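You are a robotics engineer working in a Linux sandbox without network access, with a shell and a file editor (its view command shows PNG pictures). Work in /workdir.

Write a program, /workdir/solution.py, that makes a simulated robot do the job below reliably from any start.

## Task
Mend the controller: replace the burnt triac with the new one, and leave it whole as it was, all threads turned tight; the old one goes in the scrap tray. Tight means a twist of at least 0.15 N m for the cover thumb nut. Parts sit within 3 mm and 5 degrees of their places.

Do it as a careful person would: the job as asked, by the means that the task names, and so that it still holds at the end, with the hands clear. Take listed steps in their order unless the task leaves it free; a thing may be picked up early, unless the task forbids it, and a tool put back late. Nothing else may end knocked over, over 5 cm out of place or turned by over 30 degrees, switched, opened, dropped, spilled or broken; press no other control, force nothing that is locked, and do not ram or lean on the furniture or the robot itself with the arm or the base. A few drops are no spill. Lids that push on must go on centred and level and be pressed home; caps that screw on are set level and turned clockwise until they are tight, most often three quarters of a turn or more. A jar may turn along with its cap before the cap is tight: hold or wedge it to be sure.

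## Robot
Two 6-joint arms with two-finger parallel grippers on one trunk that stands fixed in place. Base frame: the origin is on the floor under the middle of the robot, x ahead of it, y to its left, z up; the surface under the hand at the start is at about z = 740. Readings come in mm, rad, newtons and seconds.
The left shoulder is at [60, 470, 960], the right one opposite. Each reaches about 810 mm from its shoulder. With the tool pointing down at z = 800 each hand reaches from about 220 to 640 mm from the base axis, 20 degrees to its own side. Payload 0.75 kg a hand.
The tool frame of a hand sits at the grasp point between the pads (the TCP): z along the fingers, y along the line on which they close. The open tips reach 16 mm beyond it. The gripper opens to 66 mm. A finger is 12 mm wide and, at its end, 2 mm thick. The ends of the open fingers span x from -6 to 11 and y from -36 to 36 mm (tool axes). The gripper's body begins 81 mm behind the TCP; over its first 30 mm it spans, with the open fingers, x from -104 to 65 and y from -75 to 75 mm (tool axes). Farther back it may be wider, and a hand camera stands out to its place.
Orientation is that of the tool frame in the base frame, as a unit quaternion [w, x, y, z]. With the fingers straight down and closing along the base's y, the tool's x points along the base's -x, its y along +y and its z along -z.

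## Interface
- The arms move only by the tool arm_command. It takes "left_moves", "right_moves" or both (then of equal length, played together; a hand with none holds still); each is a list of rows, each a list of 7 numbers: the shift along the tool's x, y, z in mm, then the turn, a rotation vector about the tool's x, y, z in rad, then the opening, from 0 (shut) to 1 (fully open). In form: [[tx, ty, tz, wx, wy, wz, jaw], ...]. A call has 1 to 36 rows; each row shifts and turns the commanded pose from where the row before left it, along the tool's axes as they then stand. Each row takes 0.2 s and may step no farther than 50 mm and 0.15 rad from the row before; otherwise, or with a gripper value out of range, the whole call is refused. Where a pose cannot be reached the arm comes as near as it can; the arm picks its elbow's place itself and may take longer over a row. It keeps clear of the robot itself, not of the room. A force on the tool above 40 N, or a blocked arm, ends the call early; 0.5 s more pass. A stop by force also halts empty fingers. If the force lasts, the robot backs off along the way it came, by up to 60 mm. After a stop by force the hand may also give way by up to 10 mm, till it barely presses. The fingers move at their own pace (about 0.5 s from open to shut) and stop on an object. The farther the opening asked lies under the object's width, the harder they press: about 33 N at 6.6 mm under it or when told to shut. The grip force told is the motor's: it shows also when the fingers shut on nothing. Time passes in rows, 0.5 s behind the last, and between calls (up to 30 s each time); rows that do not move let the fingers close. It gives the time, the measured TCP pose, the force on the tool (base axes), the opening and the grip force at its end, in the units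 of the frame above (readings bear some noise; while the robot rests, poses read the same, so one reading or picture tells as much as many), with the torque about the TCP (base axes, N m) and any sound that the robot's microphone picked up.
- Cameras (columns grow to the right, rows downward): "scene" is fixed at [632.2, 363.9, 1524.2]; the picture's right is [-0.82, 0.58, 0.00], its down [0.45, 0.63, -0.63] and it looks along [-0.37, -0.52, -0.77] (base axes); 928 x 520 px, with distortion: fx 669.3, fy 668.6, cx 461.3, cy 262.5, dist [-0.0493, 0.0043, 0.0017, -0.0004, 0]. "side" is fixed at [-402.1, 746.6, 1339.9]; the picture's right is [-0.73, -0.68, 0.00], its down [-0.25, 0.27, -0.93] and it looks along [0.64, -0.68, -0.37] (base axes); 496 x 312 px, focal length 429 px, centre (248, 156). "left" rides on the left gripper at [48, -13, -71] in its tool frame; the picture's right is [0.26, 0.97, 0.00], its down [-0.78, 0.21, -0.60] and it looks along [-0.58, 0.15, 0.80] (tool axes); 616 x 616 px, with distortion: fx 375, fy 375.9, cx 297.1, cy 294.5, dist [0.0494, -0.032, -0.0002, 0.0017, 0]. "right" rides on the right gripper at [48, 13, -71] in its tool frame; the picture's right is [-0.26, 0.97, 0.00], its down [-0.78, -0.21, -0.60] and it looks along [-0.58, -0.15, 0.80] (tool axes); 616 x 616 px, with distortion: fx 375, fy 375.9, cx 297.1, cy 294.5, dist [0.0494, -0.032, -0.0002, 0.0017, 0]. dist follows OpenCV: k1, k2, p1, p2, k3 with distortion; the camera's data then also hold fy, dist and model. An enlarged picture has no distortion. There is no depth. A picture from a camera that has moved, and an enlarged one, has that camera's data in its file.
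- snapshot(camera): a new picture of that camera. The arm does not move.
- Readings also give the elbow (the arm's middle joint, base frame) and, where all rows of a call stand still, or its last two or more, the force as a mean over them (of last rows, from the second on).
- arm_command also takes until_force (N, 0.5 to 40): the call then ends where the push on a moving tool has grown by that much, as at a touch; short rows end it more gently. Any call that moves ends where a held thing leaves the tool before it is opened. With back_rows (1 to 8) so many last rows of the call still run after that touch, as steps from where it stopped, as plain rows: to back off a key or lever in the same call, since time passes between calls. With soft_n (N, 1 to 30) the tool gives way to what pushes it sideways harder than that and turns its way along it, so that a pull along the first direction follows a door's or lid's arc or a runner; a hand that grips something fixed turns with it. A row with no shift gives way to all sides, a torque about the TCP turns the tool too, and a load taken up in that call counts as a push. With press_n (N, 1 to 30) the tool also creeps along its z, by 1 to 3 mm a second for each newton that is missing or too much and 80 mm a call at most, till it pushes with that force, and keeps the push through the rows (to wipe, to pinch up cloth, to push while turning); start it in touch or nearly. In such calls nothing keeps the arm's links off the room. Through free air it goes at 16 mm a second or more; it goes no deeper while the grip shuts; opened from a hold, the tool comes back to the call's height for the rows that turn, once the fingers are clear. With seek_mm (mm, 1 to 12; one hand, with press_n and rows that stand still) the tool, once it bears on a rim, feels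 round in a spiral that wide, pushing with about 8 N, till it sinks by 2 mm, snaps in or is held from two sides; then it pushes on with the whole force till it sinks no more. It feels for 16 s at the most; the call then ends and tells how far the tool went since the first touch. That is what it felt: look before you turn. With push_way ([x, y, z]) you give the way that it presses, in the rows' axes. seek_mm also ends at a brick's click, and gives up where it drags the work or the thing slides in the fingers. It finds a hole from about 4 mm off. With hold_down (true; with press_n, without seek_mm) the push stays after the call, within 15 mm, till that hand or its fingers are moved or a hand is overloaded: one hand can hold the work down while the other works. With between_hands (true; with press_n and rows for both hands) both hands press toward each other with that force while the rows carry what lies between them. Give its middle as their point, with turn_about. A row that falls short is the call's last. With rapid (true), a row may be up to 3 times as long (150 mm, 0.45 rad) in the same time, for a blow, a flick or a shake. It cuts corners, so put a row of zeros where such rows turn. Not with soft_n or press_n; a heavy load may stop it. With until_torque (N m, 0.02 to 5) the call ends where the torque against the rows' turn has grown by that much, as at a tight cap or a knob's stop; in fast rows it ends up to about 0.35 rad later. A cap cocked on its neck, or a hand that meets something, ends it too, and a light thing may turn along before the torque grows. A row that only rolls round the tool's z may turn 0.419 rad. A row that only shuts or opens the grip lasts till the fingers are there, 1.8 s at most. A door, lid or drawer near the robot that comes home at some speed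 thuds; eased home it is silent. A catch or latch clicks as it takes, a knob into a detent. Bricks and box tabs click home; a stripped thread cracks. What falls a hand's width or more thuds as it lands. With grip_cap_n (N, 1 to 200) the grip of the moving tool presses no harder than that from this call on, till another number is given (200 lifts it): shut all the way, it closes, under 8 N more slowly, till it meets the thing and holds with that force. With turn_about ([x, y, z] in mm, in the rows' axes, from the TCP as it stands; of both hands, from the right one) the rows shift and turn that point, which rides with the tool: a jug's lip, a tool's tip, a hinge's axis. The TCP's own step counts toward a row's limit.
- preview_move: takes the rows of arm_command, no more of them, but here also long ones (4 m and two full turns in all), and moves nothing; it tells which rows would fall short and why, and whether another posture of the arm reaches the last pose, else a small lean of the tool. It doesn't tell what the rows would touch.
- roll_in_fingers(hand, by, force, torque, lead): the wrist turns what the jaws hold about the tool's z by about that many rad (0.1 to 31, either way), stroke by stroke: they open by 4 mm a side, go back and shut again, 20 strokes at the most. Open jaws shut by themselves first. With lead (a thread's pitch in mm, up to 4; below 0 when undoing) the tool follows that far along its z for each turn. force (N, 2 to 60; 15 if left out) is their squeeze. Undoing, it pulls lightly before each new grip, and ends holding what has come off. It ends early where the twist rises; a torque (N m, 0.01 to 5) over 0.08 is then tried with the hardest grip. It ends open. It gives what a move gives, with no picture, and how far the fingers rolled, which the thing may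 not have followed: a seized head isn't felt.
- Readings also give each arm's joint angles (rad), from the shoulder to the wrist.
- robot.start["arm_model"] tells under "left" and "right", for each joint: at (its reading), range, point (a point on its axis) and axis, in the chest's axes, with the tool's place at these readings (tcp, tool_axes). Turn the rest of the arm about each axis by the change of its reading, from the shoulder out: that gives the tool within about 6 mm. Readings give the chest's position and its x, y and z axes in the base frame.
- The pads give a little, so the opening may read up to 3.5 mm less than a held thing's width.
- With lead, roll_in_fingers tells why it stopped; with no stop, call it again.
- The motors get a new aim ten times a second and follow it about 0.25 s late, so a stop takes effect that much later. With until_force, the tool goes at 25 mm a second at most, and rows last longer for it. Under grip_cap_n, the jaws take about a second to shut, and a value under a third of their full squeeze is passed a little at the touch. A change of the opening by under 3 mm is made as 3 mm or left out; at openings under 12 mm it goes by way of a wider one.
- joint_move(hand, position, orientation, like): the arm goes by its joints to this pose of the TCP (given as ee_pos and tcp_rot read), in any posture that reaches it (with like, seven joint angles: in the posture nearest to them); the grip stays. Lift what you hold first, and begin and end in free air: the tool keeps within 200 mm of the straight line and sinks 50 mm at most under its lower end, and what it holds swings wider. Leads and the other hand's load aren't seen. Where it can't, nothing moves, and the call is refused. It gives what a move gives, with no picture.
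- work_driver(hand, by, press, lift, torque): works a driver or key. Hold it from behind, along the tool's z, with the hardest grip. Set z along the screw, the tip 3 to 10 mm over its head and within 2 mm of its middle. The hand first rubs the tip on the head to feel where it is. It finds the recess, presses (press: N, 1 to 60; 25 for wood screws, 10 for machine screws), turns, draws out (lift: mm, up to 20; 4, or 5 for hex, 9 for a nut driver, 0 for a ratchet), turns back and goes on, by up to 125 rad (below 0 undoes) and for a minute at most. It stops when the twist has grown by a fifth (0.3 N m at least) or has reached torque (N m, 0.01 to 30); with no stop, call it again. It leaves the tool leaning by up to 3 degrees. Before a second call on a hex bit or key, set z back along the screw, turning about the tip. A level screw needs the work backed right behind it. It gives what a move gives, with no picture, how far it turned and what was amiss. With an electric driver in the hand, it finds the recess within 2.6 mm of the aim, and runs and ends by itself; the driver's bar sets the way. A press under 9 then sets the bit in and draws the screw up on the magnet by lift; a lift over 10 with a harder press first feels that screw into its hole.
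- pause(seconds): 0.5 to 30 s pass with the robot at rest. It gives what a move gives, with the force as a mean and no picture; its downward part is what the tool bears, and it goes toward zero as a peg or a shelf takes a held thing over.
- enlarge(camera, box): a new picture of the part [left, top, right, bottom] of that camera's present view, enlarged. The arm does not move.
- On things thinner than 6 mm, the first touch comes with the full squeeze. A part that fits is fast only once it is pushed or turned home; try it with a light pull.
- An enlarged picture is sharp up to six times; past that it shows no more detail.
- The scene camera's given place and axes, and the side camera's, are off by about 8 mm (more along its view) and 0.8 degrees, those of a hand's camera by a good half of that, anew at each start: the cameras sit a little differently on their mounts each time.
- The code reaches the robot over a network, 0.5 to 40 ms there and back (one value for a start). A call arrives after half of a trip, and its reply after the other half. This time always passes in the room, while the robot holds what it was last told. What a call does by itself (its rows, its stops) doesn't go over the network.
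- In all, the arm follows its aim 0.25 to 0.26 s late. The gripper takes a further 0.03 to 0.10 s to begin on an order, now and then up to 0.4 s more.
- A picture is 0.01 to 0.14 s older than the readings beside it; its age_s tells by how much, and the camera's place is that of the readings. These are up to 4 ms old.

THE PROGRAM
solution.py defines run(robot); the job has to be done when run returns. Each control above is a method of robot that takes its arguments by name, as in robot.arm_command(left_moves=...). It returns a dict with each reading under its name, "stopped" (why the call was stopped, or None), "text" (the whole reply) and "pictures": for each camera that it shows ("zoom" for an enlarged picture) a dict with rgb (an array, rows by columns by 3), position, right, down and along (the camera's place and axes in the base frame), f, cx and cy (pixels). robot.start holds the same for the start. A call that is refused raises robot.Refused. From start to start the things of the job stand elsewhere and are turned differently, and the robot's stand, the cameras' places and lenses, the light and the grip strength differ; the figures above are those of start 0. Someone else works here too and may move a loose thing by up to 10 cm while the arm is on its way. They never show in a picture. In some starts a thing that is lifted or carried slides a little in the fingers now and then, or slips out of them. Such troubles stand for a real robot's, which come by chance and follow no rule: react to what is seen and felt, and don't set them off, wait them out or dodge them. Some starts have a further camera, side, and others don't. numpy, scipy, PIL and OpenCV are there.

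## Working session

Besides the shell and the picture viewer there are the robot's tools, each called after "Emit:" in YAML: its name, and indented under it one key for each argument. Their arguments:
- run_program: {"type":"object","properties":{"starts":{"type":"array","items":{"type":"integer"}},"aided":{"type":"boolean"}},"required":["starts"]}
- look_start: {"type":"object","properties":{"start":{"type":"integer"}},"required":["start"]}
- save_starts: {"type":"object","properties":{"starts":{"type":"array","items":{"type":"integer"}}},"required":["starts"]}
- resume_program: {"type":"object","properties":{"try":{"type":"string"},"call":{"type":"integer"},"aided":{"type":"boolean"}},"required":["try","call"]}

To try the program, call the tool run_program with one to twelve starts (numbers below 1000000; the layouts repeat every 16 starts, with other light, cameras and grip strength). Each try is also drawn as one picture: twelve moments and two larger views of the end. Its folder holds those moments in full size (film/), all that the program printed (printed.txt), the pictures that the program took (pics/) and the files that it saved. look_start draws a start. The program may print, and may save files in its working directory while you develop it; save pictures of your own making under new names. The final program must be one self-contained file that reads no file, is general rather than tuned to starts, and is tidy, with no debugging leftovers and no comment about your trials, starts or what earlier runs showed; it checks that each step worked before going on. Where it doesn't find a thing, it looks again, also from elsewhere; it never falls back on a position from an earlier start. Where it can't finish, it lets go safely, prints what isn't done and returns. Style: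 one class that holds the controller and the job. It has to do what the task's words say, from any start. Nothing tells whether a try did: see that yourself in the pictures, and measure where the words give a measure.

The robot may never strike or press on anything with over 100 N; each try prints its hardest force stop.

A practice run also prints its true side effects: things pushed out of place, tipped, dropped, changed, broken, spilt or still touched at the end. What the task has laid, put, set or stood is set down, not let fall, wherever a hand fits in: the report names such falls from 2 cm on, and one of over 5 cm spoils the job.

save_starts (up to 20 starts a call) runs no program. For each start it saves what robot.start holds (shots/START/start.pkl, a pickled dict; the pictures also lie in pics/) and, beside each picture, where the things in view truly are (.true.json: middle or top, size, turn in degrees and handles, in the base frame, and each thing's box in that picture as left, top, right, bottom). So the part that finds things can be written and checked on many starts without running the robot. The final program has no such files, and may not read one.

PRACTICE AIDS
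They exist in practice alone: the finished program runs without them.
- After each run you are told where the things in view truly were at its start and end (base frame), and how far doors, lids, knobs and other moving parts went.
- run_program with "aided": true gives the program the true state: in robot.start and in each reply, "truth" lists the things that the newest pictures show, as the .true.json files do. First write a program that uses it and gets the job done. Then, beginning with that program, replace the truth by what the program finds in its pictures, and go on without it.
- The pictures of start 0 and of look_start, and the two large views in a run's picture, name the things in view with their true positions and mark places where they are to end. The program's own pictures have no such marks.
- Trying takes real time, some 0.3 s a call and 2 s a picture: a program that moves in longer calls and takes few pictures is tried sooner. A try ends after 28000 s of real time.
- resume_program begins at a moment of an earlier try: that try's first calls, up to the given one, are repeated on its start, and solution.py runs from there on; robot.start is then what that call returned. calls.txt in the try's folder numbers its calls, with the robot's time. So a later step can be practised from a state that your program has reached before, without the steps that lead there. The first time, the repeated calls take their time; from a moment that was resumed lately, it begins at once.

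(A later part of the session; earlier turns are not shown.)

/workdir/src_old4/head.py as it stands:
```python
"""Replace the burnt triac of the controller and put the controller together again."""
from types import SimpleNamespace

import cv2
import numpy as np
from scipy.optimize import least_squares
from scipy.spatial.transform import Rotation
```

```bash
cd /workdir && cat src/head.py src/job.py
```

```text
"""Replace the burnt triac of the controller and put the controller together again."""
from contextlib import suppress
from types import SimpleNamespace

import cv2
import numpy as np
from scipy.optimize import least_squares
from scipy.spatial.transform import Rotation


class Mender:
    """Replaces the controller's triac."""

    def __init__(self, robot):
        self.robot = robot
        self.left, self.right = (make_arm(side, robot.start) for side in ('left', 'right'))
        self.troubles = (RuntimeError, ValueError, cv2.error, robot.Refused)
        self.reply = robot.start  # LOG
        self.level = 751.0          # height of the mat, until it is measured
        self.box = None             # the controller's pose
        self.margin = 0.0           # how far off that pose may be
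        self.home = None            # where it stood
        self.place = None           # where it is worked on
        self.mat = None
        self.lookouts = [(330, -90), (390, -60), (290, -10), (390, -170), (290, -200), (350, 30)]
        self.heard = ''
        self.make_things()

    def make_things(self):
        rests = [(0, 0, 0), (0, -np.pi / 2, 0), (0, np.pi, 0), (np.pi / 2, 0, 0)]
        tilts = [(pitch, roll, 0) for pitch in (0, -0.25, 0.25) for roll in (0, -0.3, 0.3, -0.6, 0.6)]
        self.cover = make_thing('cover', moved(cover_outline, pose(-COVER_MIDDLE * UP)), [*COVER_HALF, COVER_THICK / 2],
                                is_brass, COVER_MIDDLE * UP, 1, tilts)
        self.knob = make_thing('knob', knob_outline, [17, 17, 9.5], is_black, [0, SHAFT, KNOB_MIDDLE], 0, rests[:3])
        self.nuts = [make_thing(name, nut_outline, [12, 12, 6.5], is_brass, [0, y, COVER_TOP + 6.5], 0, rests[:3])
                     for name, y in zip(('right nut', 'left nut'), STUDS)]
        socket = [0, SOCKET, SEAT + TRIAC_HALF[2]]
        self.old = make_thing('burnt triac', burnt_outline, TRIAC_HALF, is_burnt, socket, 2, rests)
        self.new = make_thing('new triac', triac_outline, TRIAC_HALF, is_blue, socket, 2, rests)
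        self.new.fitted = False
        self.tray = make_thing('tray', tray_outline, TRAY_HALF, is_orange, None, 2)
        self.things = [self.cover, self.knob, *self.nuts, self.old, self.new, self.tray]

    # ------------------------------------------------------------ moving

    def call(self, name, **arguments):
        reply = getattr(self.robot, name)(**arguments)
        if 'left_ee_pos' in reply:
            self.reply = reply  # LOG
            self.heard += ''.join(line for line in reply['text'].splitlines() if line.startswith('heard'))
            take_readings(self.left, reply)
            take_readings(self.right, reply)
        return reply

    def tool(self, arm):
        return corrected(arm, arm.read)

    def play(self, arm, aims, jaws=None, **options):
        """Send the arm's aim through these poses. Gives why it was stopped, or None."""
        rows, poses = [], []
        last = arm.aim
        for aim, jaw in zip(aims, jaws or [arm.jaw] * len(aims)):
            step = inverse(last) @ aim
            turn = rotvec(step[:3, :3])
            rolling = np.abs(np.r_[step[:3, 3], turn[:2]]).max() < 1e-7
            most = 0.41 if rolling else 0.148
            count = int(max(np.linalg.norm(step[:3, 3]) / 49.5, np.linalg.norm(turn) / most)) + 1
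            for k in range(1, count + 1):
                between = last @ pose(step[:3, 3] * k / count, rot(turn * k / count))
                shift = inverse(poses[-1] if poses else arm.aim) @ between
                rows.append([round(float(v), 6) for v in (*shift[:3, 3], *(turn / count), jaw)])
                poses.append(between)
            last = aim
        for k in range(0, len(rows), 36):
            reply = self.call('arm_command', **{arm.side + '_moves': rows[k:k + 36]}, **options)
            arm.aim, arm.jaw = square_up(poses[k:k + 36][-1]), rows[k:k + 36][-1][6]
            if reply['stopped']:
                self.lose_aim(arm)
            if arm.held and (arm.opening < arm.width - 5 or 'left the tool' in (reply['stopped'] or '')):
                self.lose_hold(arm)
            if reply['stopped']:
                return reply['stopped']
        return None

    def lose_hold(self, arm):
        thing, arm.held = arm.held, None
        thing.pose, thing.missing = self.tool(arm) @ arm.hold, True
        raise RuntimeError('the %s has slipped out of the fingers' % thing.name)

    def lose_aim(self, arm):
        """The robot has changed the arm's aim by itself: estimate it from the readings."""
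        arm.aim, arm.synced = chain(arm, arm.q - sag(arm, arm.q))[0], False

    def sync(self, arm):
        """Set the arm's aim to a known pose close to where the arm is. Only in free air."""
        if not arm.synced:
            aim = chain(arm, arm.q - sag(arm, arm.q))[0]
            x, y, z, w = Rotation.from_matrix(aim[:3, :3]).as_quat()
            with suppress(self.robot.Refused):
                self.call('joint_move', hand=arm.side, position=[float(v) for v in aim[:3, 3]],
                          orientation=[float(v) for v in (w, x, y, z)])
                arm.aim, arm.synced = aim, True

    def aim_for(self, arm, q, ways, push=None):
        """The aim that holds the joints at q, moving these ways against friction and pushing with a force (N)."""
        q_aim = q - sag(arm, q) + arm.servo[:, 1] * ways
        if push is not None:
            q_aim = q_aim + jacobian(arm, q)[:3].T @ push / 1000 / SERVO_STIFFNESS
        return chain(arm, q_aim)[0]

    def move(self, arm, *goals, step=35.0, turn=0.125, opening=None, free=True):
        """Take the tool along straight lines through true poses, with sag and friction allowed for."""
        if opening is not None:
            arm.jaw = float(np.clip(opening / FULL_OPENING, 0, 1))
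        q, ways, aims = arm.q, np.zeros(6), []
        for start, goal in zip((self.tool(arm),) + goals, goals):
            for T in path(arm, start, goal, step, turn):
                before, q = q, solve(arm, within_reach(arm, T, spare=-2), q)
                ways = np.clip(ways + (q - before) / 0.002, -1, 1)
                aims.append(self.aim_for(arm, q, ways))
        stopped = self.play(arm, aims)
        if stopped:
            raise RuntimeError('the %s hand was stopped: %s' % (arm.side, stopped))
        if free:
            short = np.linalg.norm((self.tool(arm) - true_pose(arm, q))[:3, 3])
            if short > 6: log('short', short, (self.tool(arm) - true_pose(arm, q))[:3, 3], [f.name for f in traceback.extract_stack()][-4:])
            if short > 30:
                raise RuntimeError('the %s hand is held up' % arm.side)
            learn_servo(arm, arm.q - q, ways)

    def settle(self, arm, goal, point=(0, 0, 0), within=0.5, tries=5, height=0.6):
        """Bring a point of the tool precisely to where it is at the goal, by the joints that do it best.
        After so many tries, it asks for less and less precision."""
        goal = within_reach(arm, goal, apply(goal, point), -3)
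        weight = np.array([1, 1, height, 45, 45, 45])
        if np.linalg.norm(pose_gap(self.tool(arm), goal) * weight) > 5:
            self.move(arm, goal, step=12)
        for attempt in range(tries + 4):
            gap = pose_gap(self.tool(arm) @ pose(point), goal @ pose(point)) * weight
            if np.linalg.norm(gap) > 15:
                raise RuntimeError('the %s hand does not get to where it is sent' % arm.side)
            enough = within + 0.25 * max(attempt + 1 - tries, 0)
            change = best_change(arm, gap, weight * [2, 2, 1, 1, 1, 1], weight, point)
            if not change.any() or (np.hypot(*gap[:2]) < enough and np.linalg.norm(gap[2:]) < 2.5 * enough):
                break
            q, ways = arm.q + change, np.sign(change)
            self.play(arm, [self.aim_for(arm, (arm.q + q) / 2, ways), self.aim_for(arm, q, ways)])
            learn_servo(arm, arm.q - q, ways)
        gap = pose_gap(self.tool(arm) @ pose(point), goal @ pose(point))  # LOG
        if np.hypot(*gap[:2]) > 1.5 * within: log('settled', attempt, gap * [1, 1, 1, 1000, 1000, 1000])

    def bear(self, arm, goal, push=(0, 0, 0), rows=3, **options):
        """Aim at a true pose close by, with a force (N, base axes) on top of what it takes to get there."""
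        q = solve(arm, goal, arm.q)
        ways = np.clip((q - arm.q) / 0.001, -1, 1)
        return self.play(arm, [self.aim_for(arm, arm.q + (q - arm.q) * min(1, k / max(rows - 1, 1)), ways,
                                            np.array(push) * min(1, k / max(rows - 1, 1)))
                               for k in range(1, rows + 1)], **options)

    def relax(self, arm):
        """Aim at where the arm is, so that it presses on nothing."""
        self.play(arm, [self.aim_for(arm, arm.q, np.zeros(6))] * 2)

    def roll(self, arm, by, step=0.4, **options):
        """Turn the wrist alone, about the tool's z."""
        count = int(abs(by) / step) + 1
        return self.play(arm, [arm.aim @ flat(0 * UP, by * k / count) for k in range(1, count + 1)], **options)

    def grip(self, arm, opening):
        arm.jaw = float(np.clip(opening / FULL_OPENING, 0, 1))
        self.play(arm, [arm.aim])

    def rise(self, arm, height, step=12.0):
        self.move(arm, raised(self.tool(arm), height), step=step, free=False)

    def feel_in(self, arm):
        """Press down lightly and feel round until the held part sinks into its place."""
        self.play(arm, [arm.aim] * 2, press_n=10, seek_mm=3, push_way=[float(v) for v in -self.tool(arm)[2, :3]])
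        self.lose_aim(arm)

    # ------------------------------------------------------------ keeping clear

    def obstacles(self, but=()):
        """Boxes (pose, half sizes) round all that stands on the table."""
        if self.mat is None:
            return [(pose([500, 0, self.level]), [500, 600, 100])]
        boxes = [(self.box @ pose([x, y, top / 2]), [a + self.margin, b + self.margin, top / 2])
                 for x, y, a, b, top in self.controller_blocks() if 'housing' not in but]
        boxes += [(self.mat @ pose([x, y, STRIP_TOP / 2]), [30, 5, STRIP_TOP / 2]) for x, y in STRIPS]
        leaflet = self.mat @ pose([150, 0, -10], rot([0, 0.3, 0])) @ pose([50, 0, 140]), [50, 260, 140]
        stand = pose([0, 0, 700]), [150, 600, 145]
        loose = [(thing.pose, thing.half) for thing in self.things
                 if thing.pose is not None and not thing.fitted and not thing.missing and thing.name not in but
                 and thing is not self.left.held and thing is not self.right.held]
        return boxes + [leaflet, stand] + loose

    def controller_blocks(self):
        """The controller as it now is, in upright blocks: middle, half sizes and height."""
        blocks = [(0, SHAFT, 17, 17, 65) if self.knob.fitted else (0, SHAFT, 3, 3, SHAFT_TOP)]
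        blocks += [(0, y, 12, 12, 57.2) if nut.fitted else (0, y, 4, 4, STUD_TOP) for y, nut in zip(STUDS, self.nuts)]
        if self.cover.fitted:
            return blocks + [(0, 0, 29, 78, COVER_TOP), (0, 0, 8, 87, 26)]
        blocks += [(side * 27.5, 0, 1.5, 78, RIM_TOP) for side in (-1, 1)]
        blocks += [(0, side * 80, 29, 5, RIM_TOP) for side in (-1, 1)]
        socket = SEAT + 2 * TRIAC_HALF[2] if self.old.fitted or self.new.fitted else SOCKET_TOP
        return blocks + [(0, 0, 29, 78, SEAT), (0, SHAFT, 12, 12, 24), (0, SOCKET, 11, 17.5, socket)]

    def room(self, points, but=()):
        return min(box_distance(points, T, np.array(half)) for T, half in self.obstacles(but))

    def clearance(self, arm, poses, opening=None, but=()):
        """How near the hand and its load come to anything, at these poses of the tool."""
        points = hand_points(arm.opening if opening is None else opening)
        if arm.held:
            points = np.vstack([points, apply(arm.hold, box_points(arm.held.half, 12))])
        return self.room(np.vstack([apply(T, points) for T in poses]), but)

    def travel(self, arm, goal, opening=None):
        """Go to a pose over all that is in the way, and no higher than that takes."""
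        start = self.tool(arm)
        wide = max(arm.opening, opening or 0)
        enough = np.clip(self.clearance(arm, [start, goal], wide) - 1, 3, 14)
        low, high = sorted([start[2, 3], goal[2, 3]])
        for height in np.r_[low, np.arange(low + 15, high + 200, 15)]:
            stops = [raised(T, max(height - T[2, 3], 0)) for T in (start, goal)]
            poses = path(arm, *stops, 12, 0.15)
            lowest = min(apply(T, HAND_BODY)[:, 2].min() for T in poses)
            if self.clearance(arm, poses, wide) > (enough if height == low else 14) and lowest > self.level + 10:
                break
        if stops[0][2, 3] > start[2, 3] and not arm.synced:
            self.move(arm, stops[0], free=False)
        self.sync(arm)
        way = [T for T, end in zip(stops, (self.tool(arm), goal)) if T[2, 3] > end[2, 3] + 4]
        self.move(arm, *way, goal, opening=opening)

    def withdraw(self, arm):
        self.travel(arm, tool_at([330, 230 if arm is self.left else -270, self.level + 220]))

    # ------------------------------------------------------------ looking

    def look(self, arm, around=None, width=None):
        """A picture from the hand, enlarged about a point of the base frame if one is given."""
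        if around is None:
            view = arm.lens = make_view(self.call('snapshot', camera=arm.side)['pictures'][arm.side])
        else:
            point = apply(inverse(self.tool(arm) @ arm.mount), around)
            half = np.clip(0.5 * width / point[2] * arm.lens.f[0], 55, arm.lens.size.min() / 2)
            middle = np.clip(project(arm.lens, point), half, arm.lens.size - half)
            box = [int(v) for v in (*(middle - half), *(middle + half))]
            view = make_view(self.call('enlarge', camera=arm.side, box=box)['pictures']['zoom'])
        view.tool = corrected(arm, view.told @ inverse(arm.told_mount))
        view.pose = view.tool @ arm.mount
        view.opening = arm.opening
        self.hide_fingers(arm, view)
        view.clear = view.hidden
        if arm.held:
            load = apply(inverse(arm.mount) @ arm.hold, corners(arm.held.half + 2))
            view.hidden = view.hidden + hull_mask(view, load)
        return view

    def hide_fingers(self, arm, view):
        view.hidden = sum(hull_mask(view, apply(inverse(arm.mount), finger_hull(side, view.opening)), 5)
                          for side in (-1, 1))

    def calibrate_camera(self, arm):
        """Find how the camera sits on the hand, from the fingertips at two openings."""
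        views = []
        for opening in (40, FULL_OPENING):
            self.grip(arm, opening)
            views.append(self.look(arm, apply(self.tool(arm), [4, 0, TIP]), 105))
            views[-1].hidden = 0 * views[-1].hidden
        fingers = [(view, finger_outline(side, view.opening)) for view in views for side in (-1, 1)]
        mount = arm.told_mount
        for reach in (90, 30):
            tips = [(view, rows[8, :3], project(view, apply(inverse(mount), rows[8, :3]))
                     + best_shifts(view, rows, inverse(mount), reach)[0][1]) for view, rows in fingers]
            shift = least_squares(lambda x: np.concatenate([
                project(view, apply(inverse(pose(x) @ mount), tip)) - uv for view, tip, uv in tips]),
                np.zeros(3), loss='soft_l1', f_scale=3).x
            mount = pose(shift) @ mount

        def seat(x):
            return pose(arm.told_mount[:3, 3] + x[:3], rot(x[3:]) @ arm.told_mount[:3, :3])

        parts = [(view, lambda eye, rows=rows: rows, lambda x: inverse(seat(x))) for view, rows in fingers]
        x, seen = fit_outlines(parts, np.r_[mount[:3, 3] - arm.told_mount[:3, 3], 0, 0, 0],
                               lambda x: x / [2, 2, 2, 0.003, 0.003, 0.003], (12, 8, 5, 3, 2, 2))
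        log('camera', arm.side, x[:3], x[3:] * 1000, np.array(seen)[:, 0])
        if min(fit for fit, _ in seen) < 0.5:
            return False
        arm.mount = seat(x)
        return True

    def controller_outline(self, eye):
        if not self.cover.fitted:
            return housing_outline(eye)
        return closed_outline(eye) if all(t.fitted for t in [self.knob, *self.nuts]) else cover_outline(eye)

    def spot_controller(self, view):
        """The controller's pose in a wide view, or None."""
        a, b, light, green = colours(view)
        guesses = [] if self.box is None else [self.box]
        hull = np.zeros_like(view.hidden)
        patches = blobs(green & (view.hidden == 0), 400)
        if patches:
            cv2.fillConvexPoly(hull, cv2.convexHull(np.vstack(patches[:3]).astype(np.int32)), 1)
        for patch in blobs((cv2.dilate(hull, np.ones((25, 25))) > 0) & is_cream(a, b, light), 200)[:4]:
            middle, short, long, yaw = footprint(on_level(view, patch, self.level + COVER_TOP))
            if 35 < short < 110 and 100 < long < 210:
                guesses += [flat([*middle, self.level], yaw + turn) for turn in (0, np.pi)]
        sightings = [locate(view, self.controller_outline, guess, [30, 30, 30, .04, .04, .1], 24,
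                            (-0.12, -0.06, 0, 0.06, 0.12), (0.94, 1, 1.06), COVER_TOP * UP) for guess in guesses]
        for found in sightings: log('controller?', found.fit, found.seen, found.pose[:3, 3], yaw_of(found.pose))
        best = max(sightings, key=lambda found: found.fit * min(found.seen, 0.5), default=None)
        return best.pose if best and best.fit > 0.72 and best.seen > 0.6 else None

    def find_controller(self):
        """Look for the controller from one lookout after another. Gives the view that shows it, and its pose there."""
        arm = self.right
        for x, y in self.lookouts:
            self.travel(arm, within_reach(arm, tool_at([x, y, self.level + 250]), spare=15))
            view = self.look(arm)
            found = self.spot_controller(view)
            if found is not None:
                self.place_controller(flat([*apply(found, COVER_TOP * UP)[:2], self.level], yaw_of(found)))
                return view, found
        raise RuntimeError('the controller is not to be found')

    def place_controller(self, box):
        self.box = box
        for thing in self.things:
            if thing.fitted:
                thing.pose = box @ thing.seat

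    def see_workplace(self, view, rough):
        """Fit the closed controller and the mat together. Gives the controller's pose as this view has it."""
        found = locate(view, closed_outline, self.box, [12, 12, 12, .03, .03, .05], 50 if rough else 24,
                       (-0.05, 0, 0.05) if rough else (0,), (0.95, 1, 1.05) if rough else (1,), COVER_TOP * UP)
        if found.fit < 0.5 or found.seen < 0.5:
            return None
        T = inverse(view.pose) @ found.pose
        mat = inverse(self.box) @ self.mat
        parts = [(view, closed_outline, lambda x: T @ twist(x)),
                 (view, mat_outline, lambda x: T @ twist(x) @ mat @ flat([x[6], x[7], 0], x[8]))]
        x, seen = fit_outlines(parts, np.zeros(9), lambda x: x / [9, 9, 9, .05, .05, .05, .3, .3, .002],
                               (10, 6, 4, 3, 2, 2))
        log('workplace', np.ravel(seen), x[6:])
        if seen[1][0] > 0.6:
            self.mat = self.mat @ flat([x[6], x[7], 0], x[8])
        return found.pose @ twist(x) if seen[0][0] > 0.7 else None

    def calibrate_arm(self, arm, stations, fix_box):
        """Look at the controller from several poses, and fit the arm's reading errors to what is seen."""
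        sightings = []
        for offset, distance, yaw, lean in stations:
            T = tool_at(apply(self.box, np.add(offset, COVER_TOP * UP)), yaw + yaw_of(self.box), lean)
            self.move(arm, within_reach(arm, T @ pose(-distance * UP), spare=15))
            view = self.look(arm)
            box = self.see_workplace(view, len(sightings) < 2)
            if box is None:
                continue
            read = view.told @ inverse(arm.told_mount)
            sightings.append((arm.q, inverse(chain(arm, arm.q)[0]) @ read, inverse(box) @ view.tool))
            start = self.box

            def box_at(x):
                return start if fix_box else flat(start[:3, 3] + x[12:15], yaw_of(start) + x[15])

            def residuals(x):
                gaps = [pose_gap(true_pose(arm, q, x[:12]) @ rest, box_at(x) @ tool) for q, rest, tool in sightings]
                spread = np.r_[.012, .015, .015, .035, .025, .025, 6, 6, 6, .008, .008, .004, 50, 50, 30, .1]
                return np.r_[(np.array(gaps) / [.7, .7, .7, .005, .005, .006]).ravel(), x / spread]

            x = minimise(residuals, np.r_[arm.errors, np.zeros(4)], 3)
            arm.errors, box = x[:12], box_at(x)
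            self.mat, self.box, self.level = box @ inverse(self.box) @ self.mat, box, box[2, 3]
        log('arm', arm.side, len(sightings), arm.errors * [*[1000] * 6, 1, 1, 1, 1000, 1000, 1000],
            'rms', residuals(x)[:-16].reshape(-1, 6).std(0), 'box', self.box[:3, 3], yaw_of(self.box))
        if len(sightings) < 4:
            raise RuntimeError('the %s camera does not find the controller' % arm.side)

    def survey(self):
        """Calibrate both cameras, find the controller and the mat, and calibrate both arms."""
        right, left = self.right, self.left
        for arm, y in ((left, 200), (right, -90)):
            self.sync(arm)
            for x, yaw in ((330, 0), (380, 0.6), (300, -0.6)):
                self.move(arm, tool_at([x, y, self.level + 250], yaw))
                if self.calibrate_camera(arm):
                    break
            else:
                raise RuntimeError('the %s camera does not make out the fingertips' % arm.side)
        view, seen = self.find_controller()
        mat = locate(view, mat_outline, seen @ pose(MAT_MIDDLE), [30, 30, 1, .005, .005, .1], 60)
        log('mat', mat.fit, mat.seen, pose_gap(seen @ pose(MAT_MIDDLE), mat.pose))
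        if mat.fit < 0.65:
            self.lookouts.append(self.lookouts.pop(0))
            raise RuntimeError('the mat is not round the controller')
        self.mat = self.box @ flat((inverse(seen) @ mat.pose)[:3, 3] * [1, 1, 0], yaw_of(inverse(seen) @ mat.pose))
        self.calibrate_arm(right, [((-20, -10, 0), 190, 0, (0, 0, 0)), ((-30, -60, 0), 130, -0.9, (0, 0, 0)),
                                   ((-10, 20, 0), 90, 0, (0.1, -0.1, 0)), ((-70, -40, 0), 120, 0.2, (0, -0.4, 0)),
                                   ((-40, 0, 0), 120, 1.2, (0.35, 0, 0)), ((0, -30, 0), 90, 1.5, (0, 0, 0)),
                                   ((-40, -70, 0), 130, 0.5, (-0.15, 0.1, 0))], False)
        self.withdraw(right)
        self.calibrate_arm(left, [((-30, 30, 0), 190, 0, (-0.2, -0.1, 0)), ((-70, 60, 0), 130, -0.6, (0, 0, 0)),
                                  ((-10, 40, 0), 110, 0.2, (-0.6, 0, 0)), ((-30, 30, 0), 110, -1.3, (-0.5, -0.2, 0)),
                                  ((-60, 30, 0), 120, -0.2, (-0.1, -0.4, 0))], True)
        self.home = self.box
```

```bash
cd /workdir && cat src/work.py; cat t4.py; cat full.py; cat src/devtail.py
```

```text
    # ------------------------------------------------------------ finding things

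    def see_controller(self, arm, near, ignore=0.0):
        """Measure the controller anew, so that its pose is truest at a point (own frame).
        From a poor viewpoint, shifts up to some millimetres can be ignored."""
        view = self.look(arm)
        found = locate(view, self.controller_outline, self.box, [4, 4, 2, .01, .01, .04], 30, (0, -0.05, 0.05))
        if found.fit < 0.7:
            farther = locate(view, self.controller_outline, self.box, [12, 12, 2, .01, .01, .15], 70,
                             np.linspace(-0.25, 0.25, 11), middle=near)
            log('farther', found.fit, farther.fit, farther.seen)
            found = farther if farther.fit > found.fit + 0.1 else found
        log('controller', found.fit, found.seen, pose_gap(self.box, found.pose) * [1, 1, 1, 57, 57, 57])
        if found.fit < 0.55 or found.seen < 0.22:
            raise RuntimeError('the controller is not where it was')
        if stud_shift(self.box, found.pose) > ignore:
            self.place_controller(flat(apply(found.pose, near), yaw_of(found.pose)) @ pose(-np.array(near, float)))

    def find_again(self, arm, thing):
        """Measure a loose thing anew, near where it was."""
        size = 2 * np.linalg.norm(thing.half)
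        view = self.look(arm, thing.pose[:3, 3], size + 45)
        reach = int(min(16 * view.f[0] / np.linalg.norm(view.pose[:3, 3] - thing.pose[:3, 3]), 110))
        yawed = shows_yaw(thing, thing.pose)
        for height, tilt in ((1.5, 0.01), (3, 0.15)):
            found = locate_thing(view, thing, thing.pose, [8, 8, height, tilt, tilt, .3 if yawed else .001], reach,
                                 (0, -0.15, 0.15) if yawed else (0,))
            log('sight', thing.name, found.fit, found.seen, pose_gap(thing.pose, found.pose) * [1, 1, 1, 57, 57, 57])
            if found.fit > (0.75 if thing is self.cover else 0.55) and found.seen > 0.4:
                return self.note_pose(thing, found.pose)
        thing.missing = True
        raise RuntimeError('the %s is not where it was' % thing.name)

    def note_pose(self, thing, seen):
        """Small parts are taken to lie level; the cover is long enough to lean on things."""
        thing.pose, thing.missing = seen if thing is self.cover else resting(seen), False

    def support(self, view, uv, height):
        """The point seen at a pixel that lies at a height over whatever is beneath it."""
        for T, half in sorted(self.obstacles(), key=lambda box: -box[0][2, 3] - box[1][2]):
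            point = on_level(view, uv, T[2, 3] + half[2] + height)[0]
            beside = box_distance([point - (height + 1) * UP], T, np.array(half))
            if min(half[:2]) > 20 and point[2] < self.level + 80 and beside < 3:
                return point
        point = on_level(view, uv, self.level + height)[0]
        on_board = (np.abs(apply(inverse(self.mat), point)[:2]) < np.add(MAT_HALF, 8)).all()
        return point if on_board else on_level(view, uv, self.level - BOARD_THICK + height)[0]

    def spot(self, arm, thing):
        """Sightings of a thing that lies anywhere before the hand's camera."""
        view = self.look(arm)
        mask = thing.colour(*colours(view)[:3]) & (view.hidden == 0)
        mask = cv2.morphologyEx(mask.astype(np.uint8), cv2.MORPH_CLOSE, np.ones((7, 7)))
        mark, size = (SIGN - COVER_MIDDLE * UP, SIGN_HALF) if thing is self.cover else (0 * UP, thing.half)
        others = [t.pose[:3, 3] for t in self.things if t is not thing and t.pose is not None and not t.missing
                  and t not in (self.cover, self.tray)]
        for patch in blobs(mask, 120, 5):
            centre = self.support(view, patch.mean(0), thing.half.min() + mark[2])
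            middle, short, long, yaw = footprint(on_level(view, patch, centre[2]))
            if not (0.9 * size.min() < short and 1.1 * size.max() < long < 2.8 * np.linalg.norm(size)):
                continue
            if np.hypot(*(middle - self.mat[:2, 3])) > 420 or any(np.hypot(*(centre - p)[:2]) < 14 for p in others):
                continue
            close = view if thing is self.cover else self.look(arm, centre, 2 * np.linalg.norm(thing.half) + 35)
            reach = int(8 * close.f[0] / np.linalg.norm(close.pose[:3, 3] - centre))
            loose = 0.15 if thing is self.cover or abs(centre[2] - self.level - thing.half.min()) > 1 else 0.02
            scales = np.arange(0.76, 1.1, 0.06) if thing is self.cover else (0.94, 1, 1.06) if loose > 0.1 else (1,)
            for R in thing.rests:
                yawed = shows_yaw(thing, R)
                R = rot(UP * yaw * yawed) @ R
                height = centre[2] + half_height(thing, pose(0 * UP, R)) - thing.half.min()
                place = on_level(view, pixels(view, [*middle, centre[2]]), height)[0]
                found = locate_thing(close, thing, pose(place, R) @ pose(-mark),
                                     [10, 10, 60 * loose + 2, loose, loose, 9 if yawed else .001], reach,
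                                     np.arange(0, 6.28, np.pi / 24) if yawed else (0,), scales, mark)
                if thing is not self.cover or found.fit > 0.7: log('  spot', thing.name, centre, short, long, found.fit, found.seen)
                yield found

    def search(self, arm, thing, near):
        """Look for a thing round a place, from one lookout after another."""
        thing.missing = True
        whole, sure = 0.9 if thing.half.max() < 30 else 0.65, 0.85 if thing is self.cover else 0.7
        sightings = []
        for x, y in ((-30, 0), (-100, 0), (-60, 90), (-60, -90), (30, 60), (30, -60), (-140, 130), (-140, -130)):
            p = [np.clip(near[0] + x, 270, self.mat[0, 3] + 40), near[1] + y, self.level + 160]
            self.travel(arm, within_reach(arm, tool_at(p), spare=15), FULL_OPENING)
            sightings += [found for found in self.spot(arm, thing) if found.fit > 0.55 and found.seen > 0.5]
            if any(found.fit > sure and found.seen > whole for found in sightings):
                break
        if not sightings:
            raise RuntimeError('the %s is not to be found' % thing.name)
        self.note_pose(thing, max(sightings, key=lambda found: found.fit * min(found.seen, whole)).pose)
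        log('found', thing.name, thing.pose[:3, 3], np.degrees(rotvec(thing.pose[:3, :3])))

    # ------------------------------------------------------------ taking and putting

    def close_on(self, arm, goal, width, above=20.0):
        """Lower the open hand to a pose, and shut it on something of this width."""
        over = pose(above * (UP - goal[2, 1] * goal[:3, 1])) @ goal
        self.move(arm, over, step=20)
        self.settle(arm, over, TIPS, 1.5, 2)
        self.move(arm, goal, step=8)
        self.settle(arm, goal, TIPS, 0.8, 3)
        if np.linalg.norm(apply(self.tool(arm), TIPS) - apply(goal, TIPS)) > 5:
            raise RuntimeError('something is in the way of the %s fingers' % arm.side)
        self.relax(arm)
        self.grip(arm, 0)
        log('gripped', arm.opening)
        if not width - 4.5 < arm.opening < width + 1.5:
            raise RuntimeError('the %s hand closed to %.0f mm on a thing of %.0f mm' % (arm.side, arm.opening, width))

    def note_hold(self, arm, thing, grasp):
        """The thing is in the hand: squared by the fingers, and otherwise as it stood."""
        off = inverse(self.tool(arm)) @ thing.pose @ grasp
        arm.hold = twist([off[0, 3], 0, off[2, 3], 0, rotvec(off[:3, :3])[1], 0]) @ inverse(grasp)
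        arm.held, arm.width, thing.fitted = thing, arm.opening, False

    def take(self, arm, thing, grasp):
        """Pick up a loose thing. grasp: the tool's pose in the thing's frame."""
        width, height = width_in(thing, grasp), 2 * half_height(thing, thing.pose)
        self.travel(arm, raised(thing.pose @ grasp, height + 20), min(width + 14, FULL_OPENING))
        self.find_again(arm, thing)
        self.close_on(arm, thing.pose @ grasp, width, height + 2)
        self.note_hold(arm, thing, grasp)
        if thing is self.cover and self.over_controller(thing):
            self.lift_straight(arm)
        else:
            self.rise(arm, 15)

    def lift_straight(self, arm):
        """Lift in short steps, so that nothing jams on the studs."""
        start = self.tool(arm)
        for height in (5, 11, 19, 28, 40):
            self.bear(arm, raised(start, height))

    def over_controller(self, thing):
        return (np.abs(apply(inverse(self.box), thing.pose[:3, 3])[:2]) < np.add(COVER_HALF, 5)).all()

    def check_hold(self, arm):
        """Measure how the held thing sits in the fingers. Tells whether that could be made out."""
        thing = arm.held
        view = self.look(arm, apply(self.tool(arm) @ arm.hold, 0 * UP), 2 * np.linalg.norm(thing.half) + 25)
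        view.hidden = view.clear
        found = locate(view, moved(thing.shape, pose(-TIPS) @ arm.hold), view.tool @ pose(TIPS),
                       [4, 0.3, 3, .01, .2, .01], 60, middle=arm.hold[:3, 3] - TIPS)
        slip = inverse(view.tool @ pose(TIPS)) @ found.pose
        log('hold', thing.name, found.fit, found.seen, pose_gap(np.eye(4), slip) * [1, 1, 1, 57, 57, 57])
        if found.fit > 0.55:
            arm.hold = pose(TIPS) @ slip @ pose(-TIPS) @ arm.hold
        return found.fit > 0.55

    def confirm_hold(self, arm):
        if not self.check_hold(arm):
            raise RuntimeError('the %s has shifted in the fingers' % arm.held.name)

    def carry(self, arm, goal, height):
        """Carry the held thing to a height over its goal."""
        self.travel(arm, raised(goal, height) @ inverse(arm.hold))

    def let_go(self, arm, height):
        thing = arm.held
        self.relax(arm)
        thing.pose, arm.held = resting(self.tool(arm) @ arm.hold), None
        self.grip(arm, arm.width + 13)
        self.rise(arm, height)

    def put_down(self, arm, goal):
        """Set the held thing down, at a pose in which it just touches."""
        thing = arm.held
        self.carry(arm, goal, 16)
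        self.check_hold(arm)
        tool = goal @ inverse(arm.hold)
        self.move(arm, raised(tool, 6), step=8)
        self.settle(arm, raised(tool, 6), TIPS, 1.5, 1)
        self.bear(arm, raised(tool, -1.5), -2 * UP, 4)
        log('put', thing.name, pose_gap(tool, self.tool(arm)) * [1, 1, 1, 57, 57, 57])
        self.let_go(arm, 2 * half_height(thing, goal) + 18)
        thing.pose[2, 3] = goal[2, 3] - half_height(thing, goal) + half_height(thing, thing.pose)

    # ------------------------------------------------------------ choosing grasps and places

    def feasible(self, arm, thing, tool, grasp):
        """Room that the open hand has at a pose of the tool; below zero if the arm can't take it well."""
        if spare_reach(arm, raised(tool, 40)) < 15:
            return -50
        q = posture(arm, tool)
        if abs(q[5]) > 2.7 or abs(q[3]) > 1.3 or not 0.35 < q[4] < 2.05:
            return -50
        return self.room(apply(tool, hand_points(width_in(thing, grasp) + 14)), [thing.name])

    def best_grasp(self, arm, thing, start, tools):
        """Room and grasp for the first of these tool poses that has plenty of room, or else for the roomiest."""
        best = (-99, None)
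        for tool in tools:
            grasp = inverse(start) @ tool
            best = max(best, (self.feasible(arm, thing, tool, grasp), grasp), key=lambda plan: plan[0])
            if best[0] > 8:
                break
        return best

    def top_grasp(self, arm, thing, start):
        """A grasp from above, leaned outward if the reach calls for it."""
        if thing is self.cover:
            return self.best_grasp(arm, thing, start, (
                start @ tips_at([0, y, -2.4], yaw, lean) for y in (0, -20, 20) for lean in (0, 0.25, -0.25, 0.5, -0.5)
                for yaw in (np.pi / 2, -np.pi / 2)))
        yaws = [np.arctan2(start[1, k], start[0, k]) + turn for k in (1, 0, 2) if abs(start[2, k]) < 0.7
                and thing.half[k] < 30 for turn in (-np.pi / 2, np.pi / 2)]
        yaws = sorted(yaws[:2], key=np.cos, reverse=True) + yaws[2:] if shows_yaw(thing, start) else ROUND_TURNS
        p = start[:3, 3] - 2 * UP
        return self.best_grasp(arm, thing, start, (within_reach(arm, tips_at(p, yaw), p, 20) for yaw in yaws))

    def next_grasp(self, arm, thing, start, wanted):
        """The grasp that brings a part on: the wanted one if it stands upright, else one that can tip it up."""
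        p = start[:3, 3]
        if start[2, 2] > 0.7:
            tools = [start @ wanted] if thing.turns else [flat(p, yaw) @ wanted for yaw in ROUND_TURNS]
        else:
            turns = np.arange(0, 6.2, np.pi if thing.turns else np.pi / 8)
            ways = [start[:3, 2]] if start[2, 2] > -0.7 else [rot(UP * turn) @ start[:3, 0] for turn in turns]
            tools = [tips_at(p - 1.5 * UP - 2 * way, np.arctan2(-way[1], -way[0]), -0.73) for way in ways]
        return self.best_grasp(arm, thing, start, tools)

    def open_place(self, arm, thing, grasp, R, wanted):
        """A place and a turn for a part, held at orientation R, with room for this grasp and the next."""
        height = self.level + half_height(thing, pose(0 * UP, R))
        side = 1 if arm is self.left else -1
        spots = [apply(self.mat, [x, side * y, 0])[:2] for x in range(-75, 50, 20) for y in range(70, 251, 20)]
        best = (4, None)
        for p in sorted(spots, key=lambda p: np.hypot(*(p - thing.pose[:2, 3]))):
            if self.room([[*p, height]], [thing.name]) < 30:
                continue
            for turn in sorted(np.arange(-np.pi, np.pi, np.pi / 8), key=abs):
                goal = pose([*p, height], rot(UP * turn) @ R)
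                room = self.feasible(arm, thing, goal @ grasp, grasp)
                if room > best[0]:
                    room = min(room, self.next_grasp(arm, thing, resting(goal), wanted)[0])
                    best = max(best, (room, goal), key=lambda plan: plan[0])
                if best[0] > 15:
                    return goal
        if best[1] is None:
            raise RuntimeError('there is no room to turn the %s' % thing.name)
        return best[1]

    def fetch(self, arm, thing, wanted):
        """Take a loose part by the wanted grasp, after moving it into the open and standing it up where need be."""
        for _ in range(6):
            if not thing.turns and thing.pose[2, 2] > 0.7:
                thing.pose = pose(thing.pose[:3, 3])
            start = thing.pose
            room, grasp = self.next_grasp(arm, thing, start, wanted)
            log('plan', thing.name, start[2, 2], room)
            if room < (6 if shows_yaw(thing, start) else 2):
                grasp, R = self.top_grasp(arm, thing, start)[1], start[:3, :3]
            elif start[2, 2] < 0.7:
                R = rot((start @ grasp)[:3, 1] * QUARTER_TURN) @ start[:3, :3]
            elif thing in self.nuts:
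                thing.pose = start @ grasp @ inverse(wanted)
                return self.take(arm, thing, wanted)
            else:
                return self.take(arm, thing, grasp)
            goal = self.open_place(arm, thing, grasp, R, wanted)
            self.take(arm, thing, grasp)
            self.put_down(arm, goal)
            if not thing.turns:
                self.search(arm, thing, goal[:3, 3])
        raise RuntimeError('the %s does not stand up' % thing.name)
def nuts(m):
    r = m.call('snapshot', camera='right')
    return [(t['name'][-4:], [int(v) for v in t['centre']], int(t['yaw'])) for t in r.get('truth') or [] if ('nut' in t['name'] and t['centre'][2] > 780) or 'hous' in t['name']]
def run(robot):
    m = restore(robot, BLOB)
    arm, nut = m.right, m.nuts[1]
    m.reach_nut(nut)
    m.regrip_nut(nut, STROKE / 2)
    show(m, arm, 'start'); log(nuts(m), m.nut_pose(nut)[:3, 3], apply(m.tool(arm), TIPS))
    for k in range(22):
        m.roll(arm, -0.12)
        show(m, arm, '%.2f' % arm.q[5]); log('      ', nuts(m))
        if arm.opening < 15: break
def run(robot):
    m = restore(robot, BLOB) if 'BLOB' in globals() else Mender(robot)
    first = m.__dict__.pop('next_step', 0)
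    for k, (name, step) in enumerate(m.steps()):
        if k < first: continue
        log('=====', k, name)
        ok = m.attempt(step)
        state(m)
        if not ok:
            m.stand_back(); print('NOT DONE', name); return
        m.next_step = k + 1; checkpoint(m, 's%02d' % (k + 1))
    print('ALL DONE')


import pickle, base64, traceback, copy, time as _time
np.set_printoptions(precision=2, suppress=True, linewidth=200)
NCALL = [0]
def log(*a):
    with open('log.txt', 'a') as f: builtins.print('[%d]' % NCALL[0], *[('%.3f' % x if isinstance(x, float) else x) for x in a], file=f)
_call = Mender.call
def _counted(self, name, **kw):
    NCALL[0] += 1
    try:
        r = _call(self, name, **kw)
    except self.robot.Refused:
        NCALL[0] -= 1; raise
    snd = [l for l in r.get('text', '').split('\n') if 'sound' in l.lower() or 'hear' in l.lower()]
    if snd or r.get('stopped'): log('!!', (r.get('stopped') or '')[:75], snd)
    for t in r.get('truth') or []:
        TRUTH.setdefault(t['name'], []).append(t)
    return r
TRUTH = {}
Mender.call = _counted
_look = Mender.look
def _logged_look(self, arm, *a, **k):
    v = _look(self, arm, *a, **k)
    NV[0] += 1
    pickle.dump(dict(n=NCALL[0], side=arm.side, pose=v.pose, tool=v.tool, told=v.told, mount=arm.mount, opening=v.opening, box=self.box, mat=self.mat, level=self.level, held=arm.held and arm.held.name, hold=getattr(arm, 'hold', None), poses={t.name: t.pose for t in self.things}), open('views.pkl', 'ab'))
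    return v
NV = [0]
Mender.look = _logged_look
def checkpoint(m, name):
    d = {k: v for k, v in m.__dict__.items() if k not in ('robot', 'reply', 'troubles') and not callable(v)}
    for s in ('left', 'right'):
        d[s] = copy.copy(d[s]); L = d[s].lens; d[s].lens = SimpleNamespace(f=L.f, c=L.c, dist=L.dist, size=L.size)
    things = d.pop('things')
    for k in ('cover', 'knob', 'nuts', 'old', 'new', 'tray'): d.pop(k)
    d['state'] = [{k: v for k, v in t.__dict__.items() if k not in ('shape', 'colour', 'half', 'seat', 'turns', 'rests')} for t in things]
    for s in ('left', 'right'): d[s].held = d[s].held and [t.name for t in things].index(d[s].held.name) + 1
    pickle.dump((NCALL[0], d), open('ck_%s.pkl' % name, 'wb')); log('CHECKPOINT', name, 't', m.reply['time_s'])
def restore(robot, blob):
    m = Mender.__new__(Mender); NCALL[0], d = pickle.loads(base64.b64decode(blob)); m.__dict__.update(d); m.robot = robot; m.reply = robot.start
    for a in (m.left, m.right): a.spin = np.sign(a.axes[5] @ a.tool[:3, 2])
    m.troubles = (RuntimeError, ValueError, cv2.error, robot.Refused); m.make_things(); m.heard = ''; m.margin = 0.0; m.__dict__.setdefault('place', m.box); m.__dict__.setdefault('lookouts', [(330, -90), (390, -60), (290, -10), (390, -170), (290, -200), (350, 30)])
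    for t, s in zip(m.things, m.__dict__.pop('state', [])): t.__dict__.update(s)
    for a in (m.left, m.right): a.held = m.things[a.held - 1] if a.held else None
    return m
def show(m, arm, tag=''):
    T = m.tool(arm)
    log(tag, arm.side[0], 'p', T[:3, 3], 'rot', np.degrees(rotvec(T[:3, :3] @ DOWN)), 'F', arm.force, 'M', arm.moment, 'w', arm.opening, m.reply.get(arm.side + '_grip_force'), m.reply['stopped'] or '', m.reply.get('sound', ''))
def torques(m, arm, tag=''):
    qa = arm.q.copy()
    for _ in range(8):
        qa = qa + np.linalg.solve(jacobian(arm, qa), pose_gap(chain(arm, qa)[0], arm.aim))
    F = np.array(m.reply.get(arm.side + '_mean force', arm.force))
    tau = jacobian(arm, arm.q).T @ np.r_[F / 1000, arm.moment]
    log(tag, 'lag', (arm.q - qa - sag(arm, arm.q)) * 1000, 'tau', tau, 'F', F)
def truth(m, *names):
    for t in m.reply.get('truth') or []:
        if any(n in t['name'] for n in names): log('   T', t['name'], t.get('centre'), t.get('yaw'), t.get('tilt'))
_attempt = Mender.attempt
import builtins
def print(*a, **k):
    if a and str(a[0]).startswith('Trouble'):
        log('TROUBLE', a[0], [f.name for f in traceback.extract_tb(__import__('sys').exc_info()[2])][1:])
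    else: log(*a)
    builtins.print('[%d]' % NCALL[0], *a, **k)
def state(m):
    r = m.call('snapshot', camera='scene')
    if r.get('truth'): log('TRUTH', [(t['name'][:14], [int(v) for v in t['centre']], int(t['yaw']), t['tilt']) for t in r['truth'] if 'centre' in t and not any(w in t['name'] for w in ('leaflet', 'shirt')) and 200 < t['centre'][0] < 560 and abs(t['centre'][1]) < 380])
```

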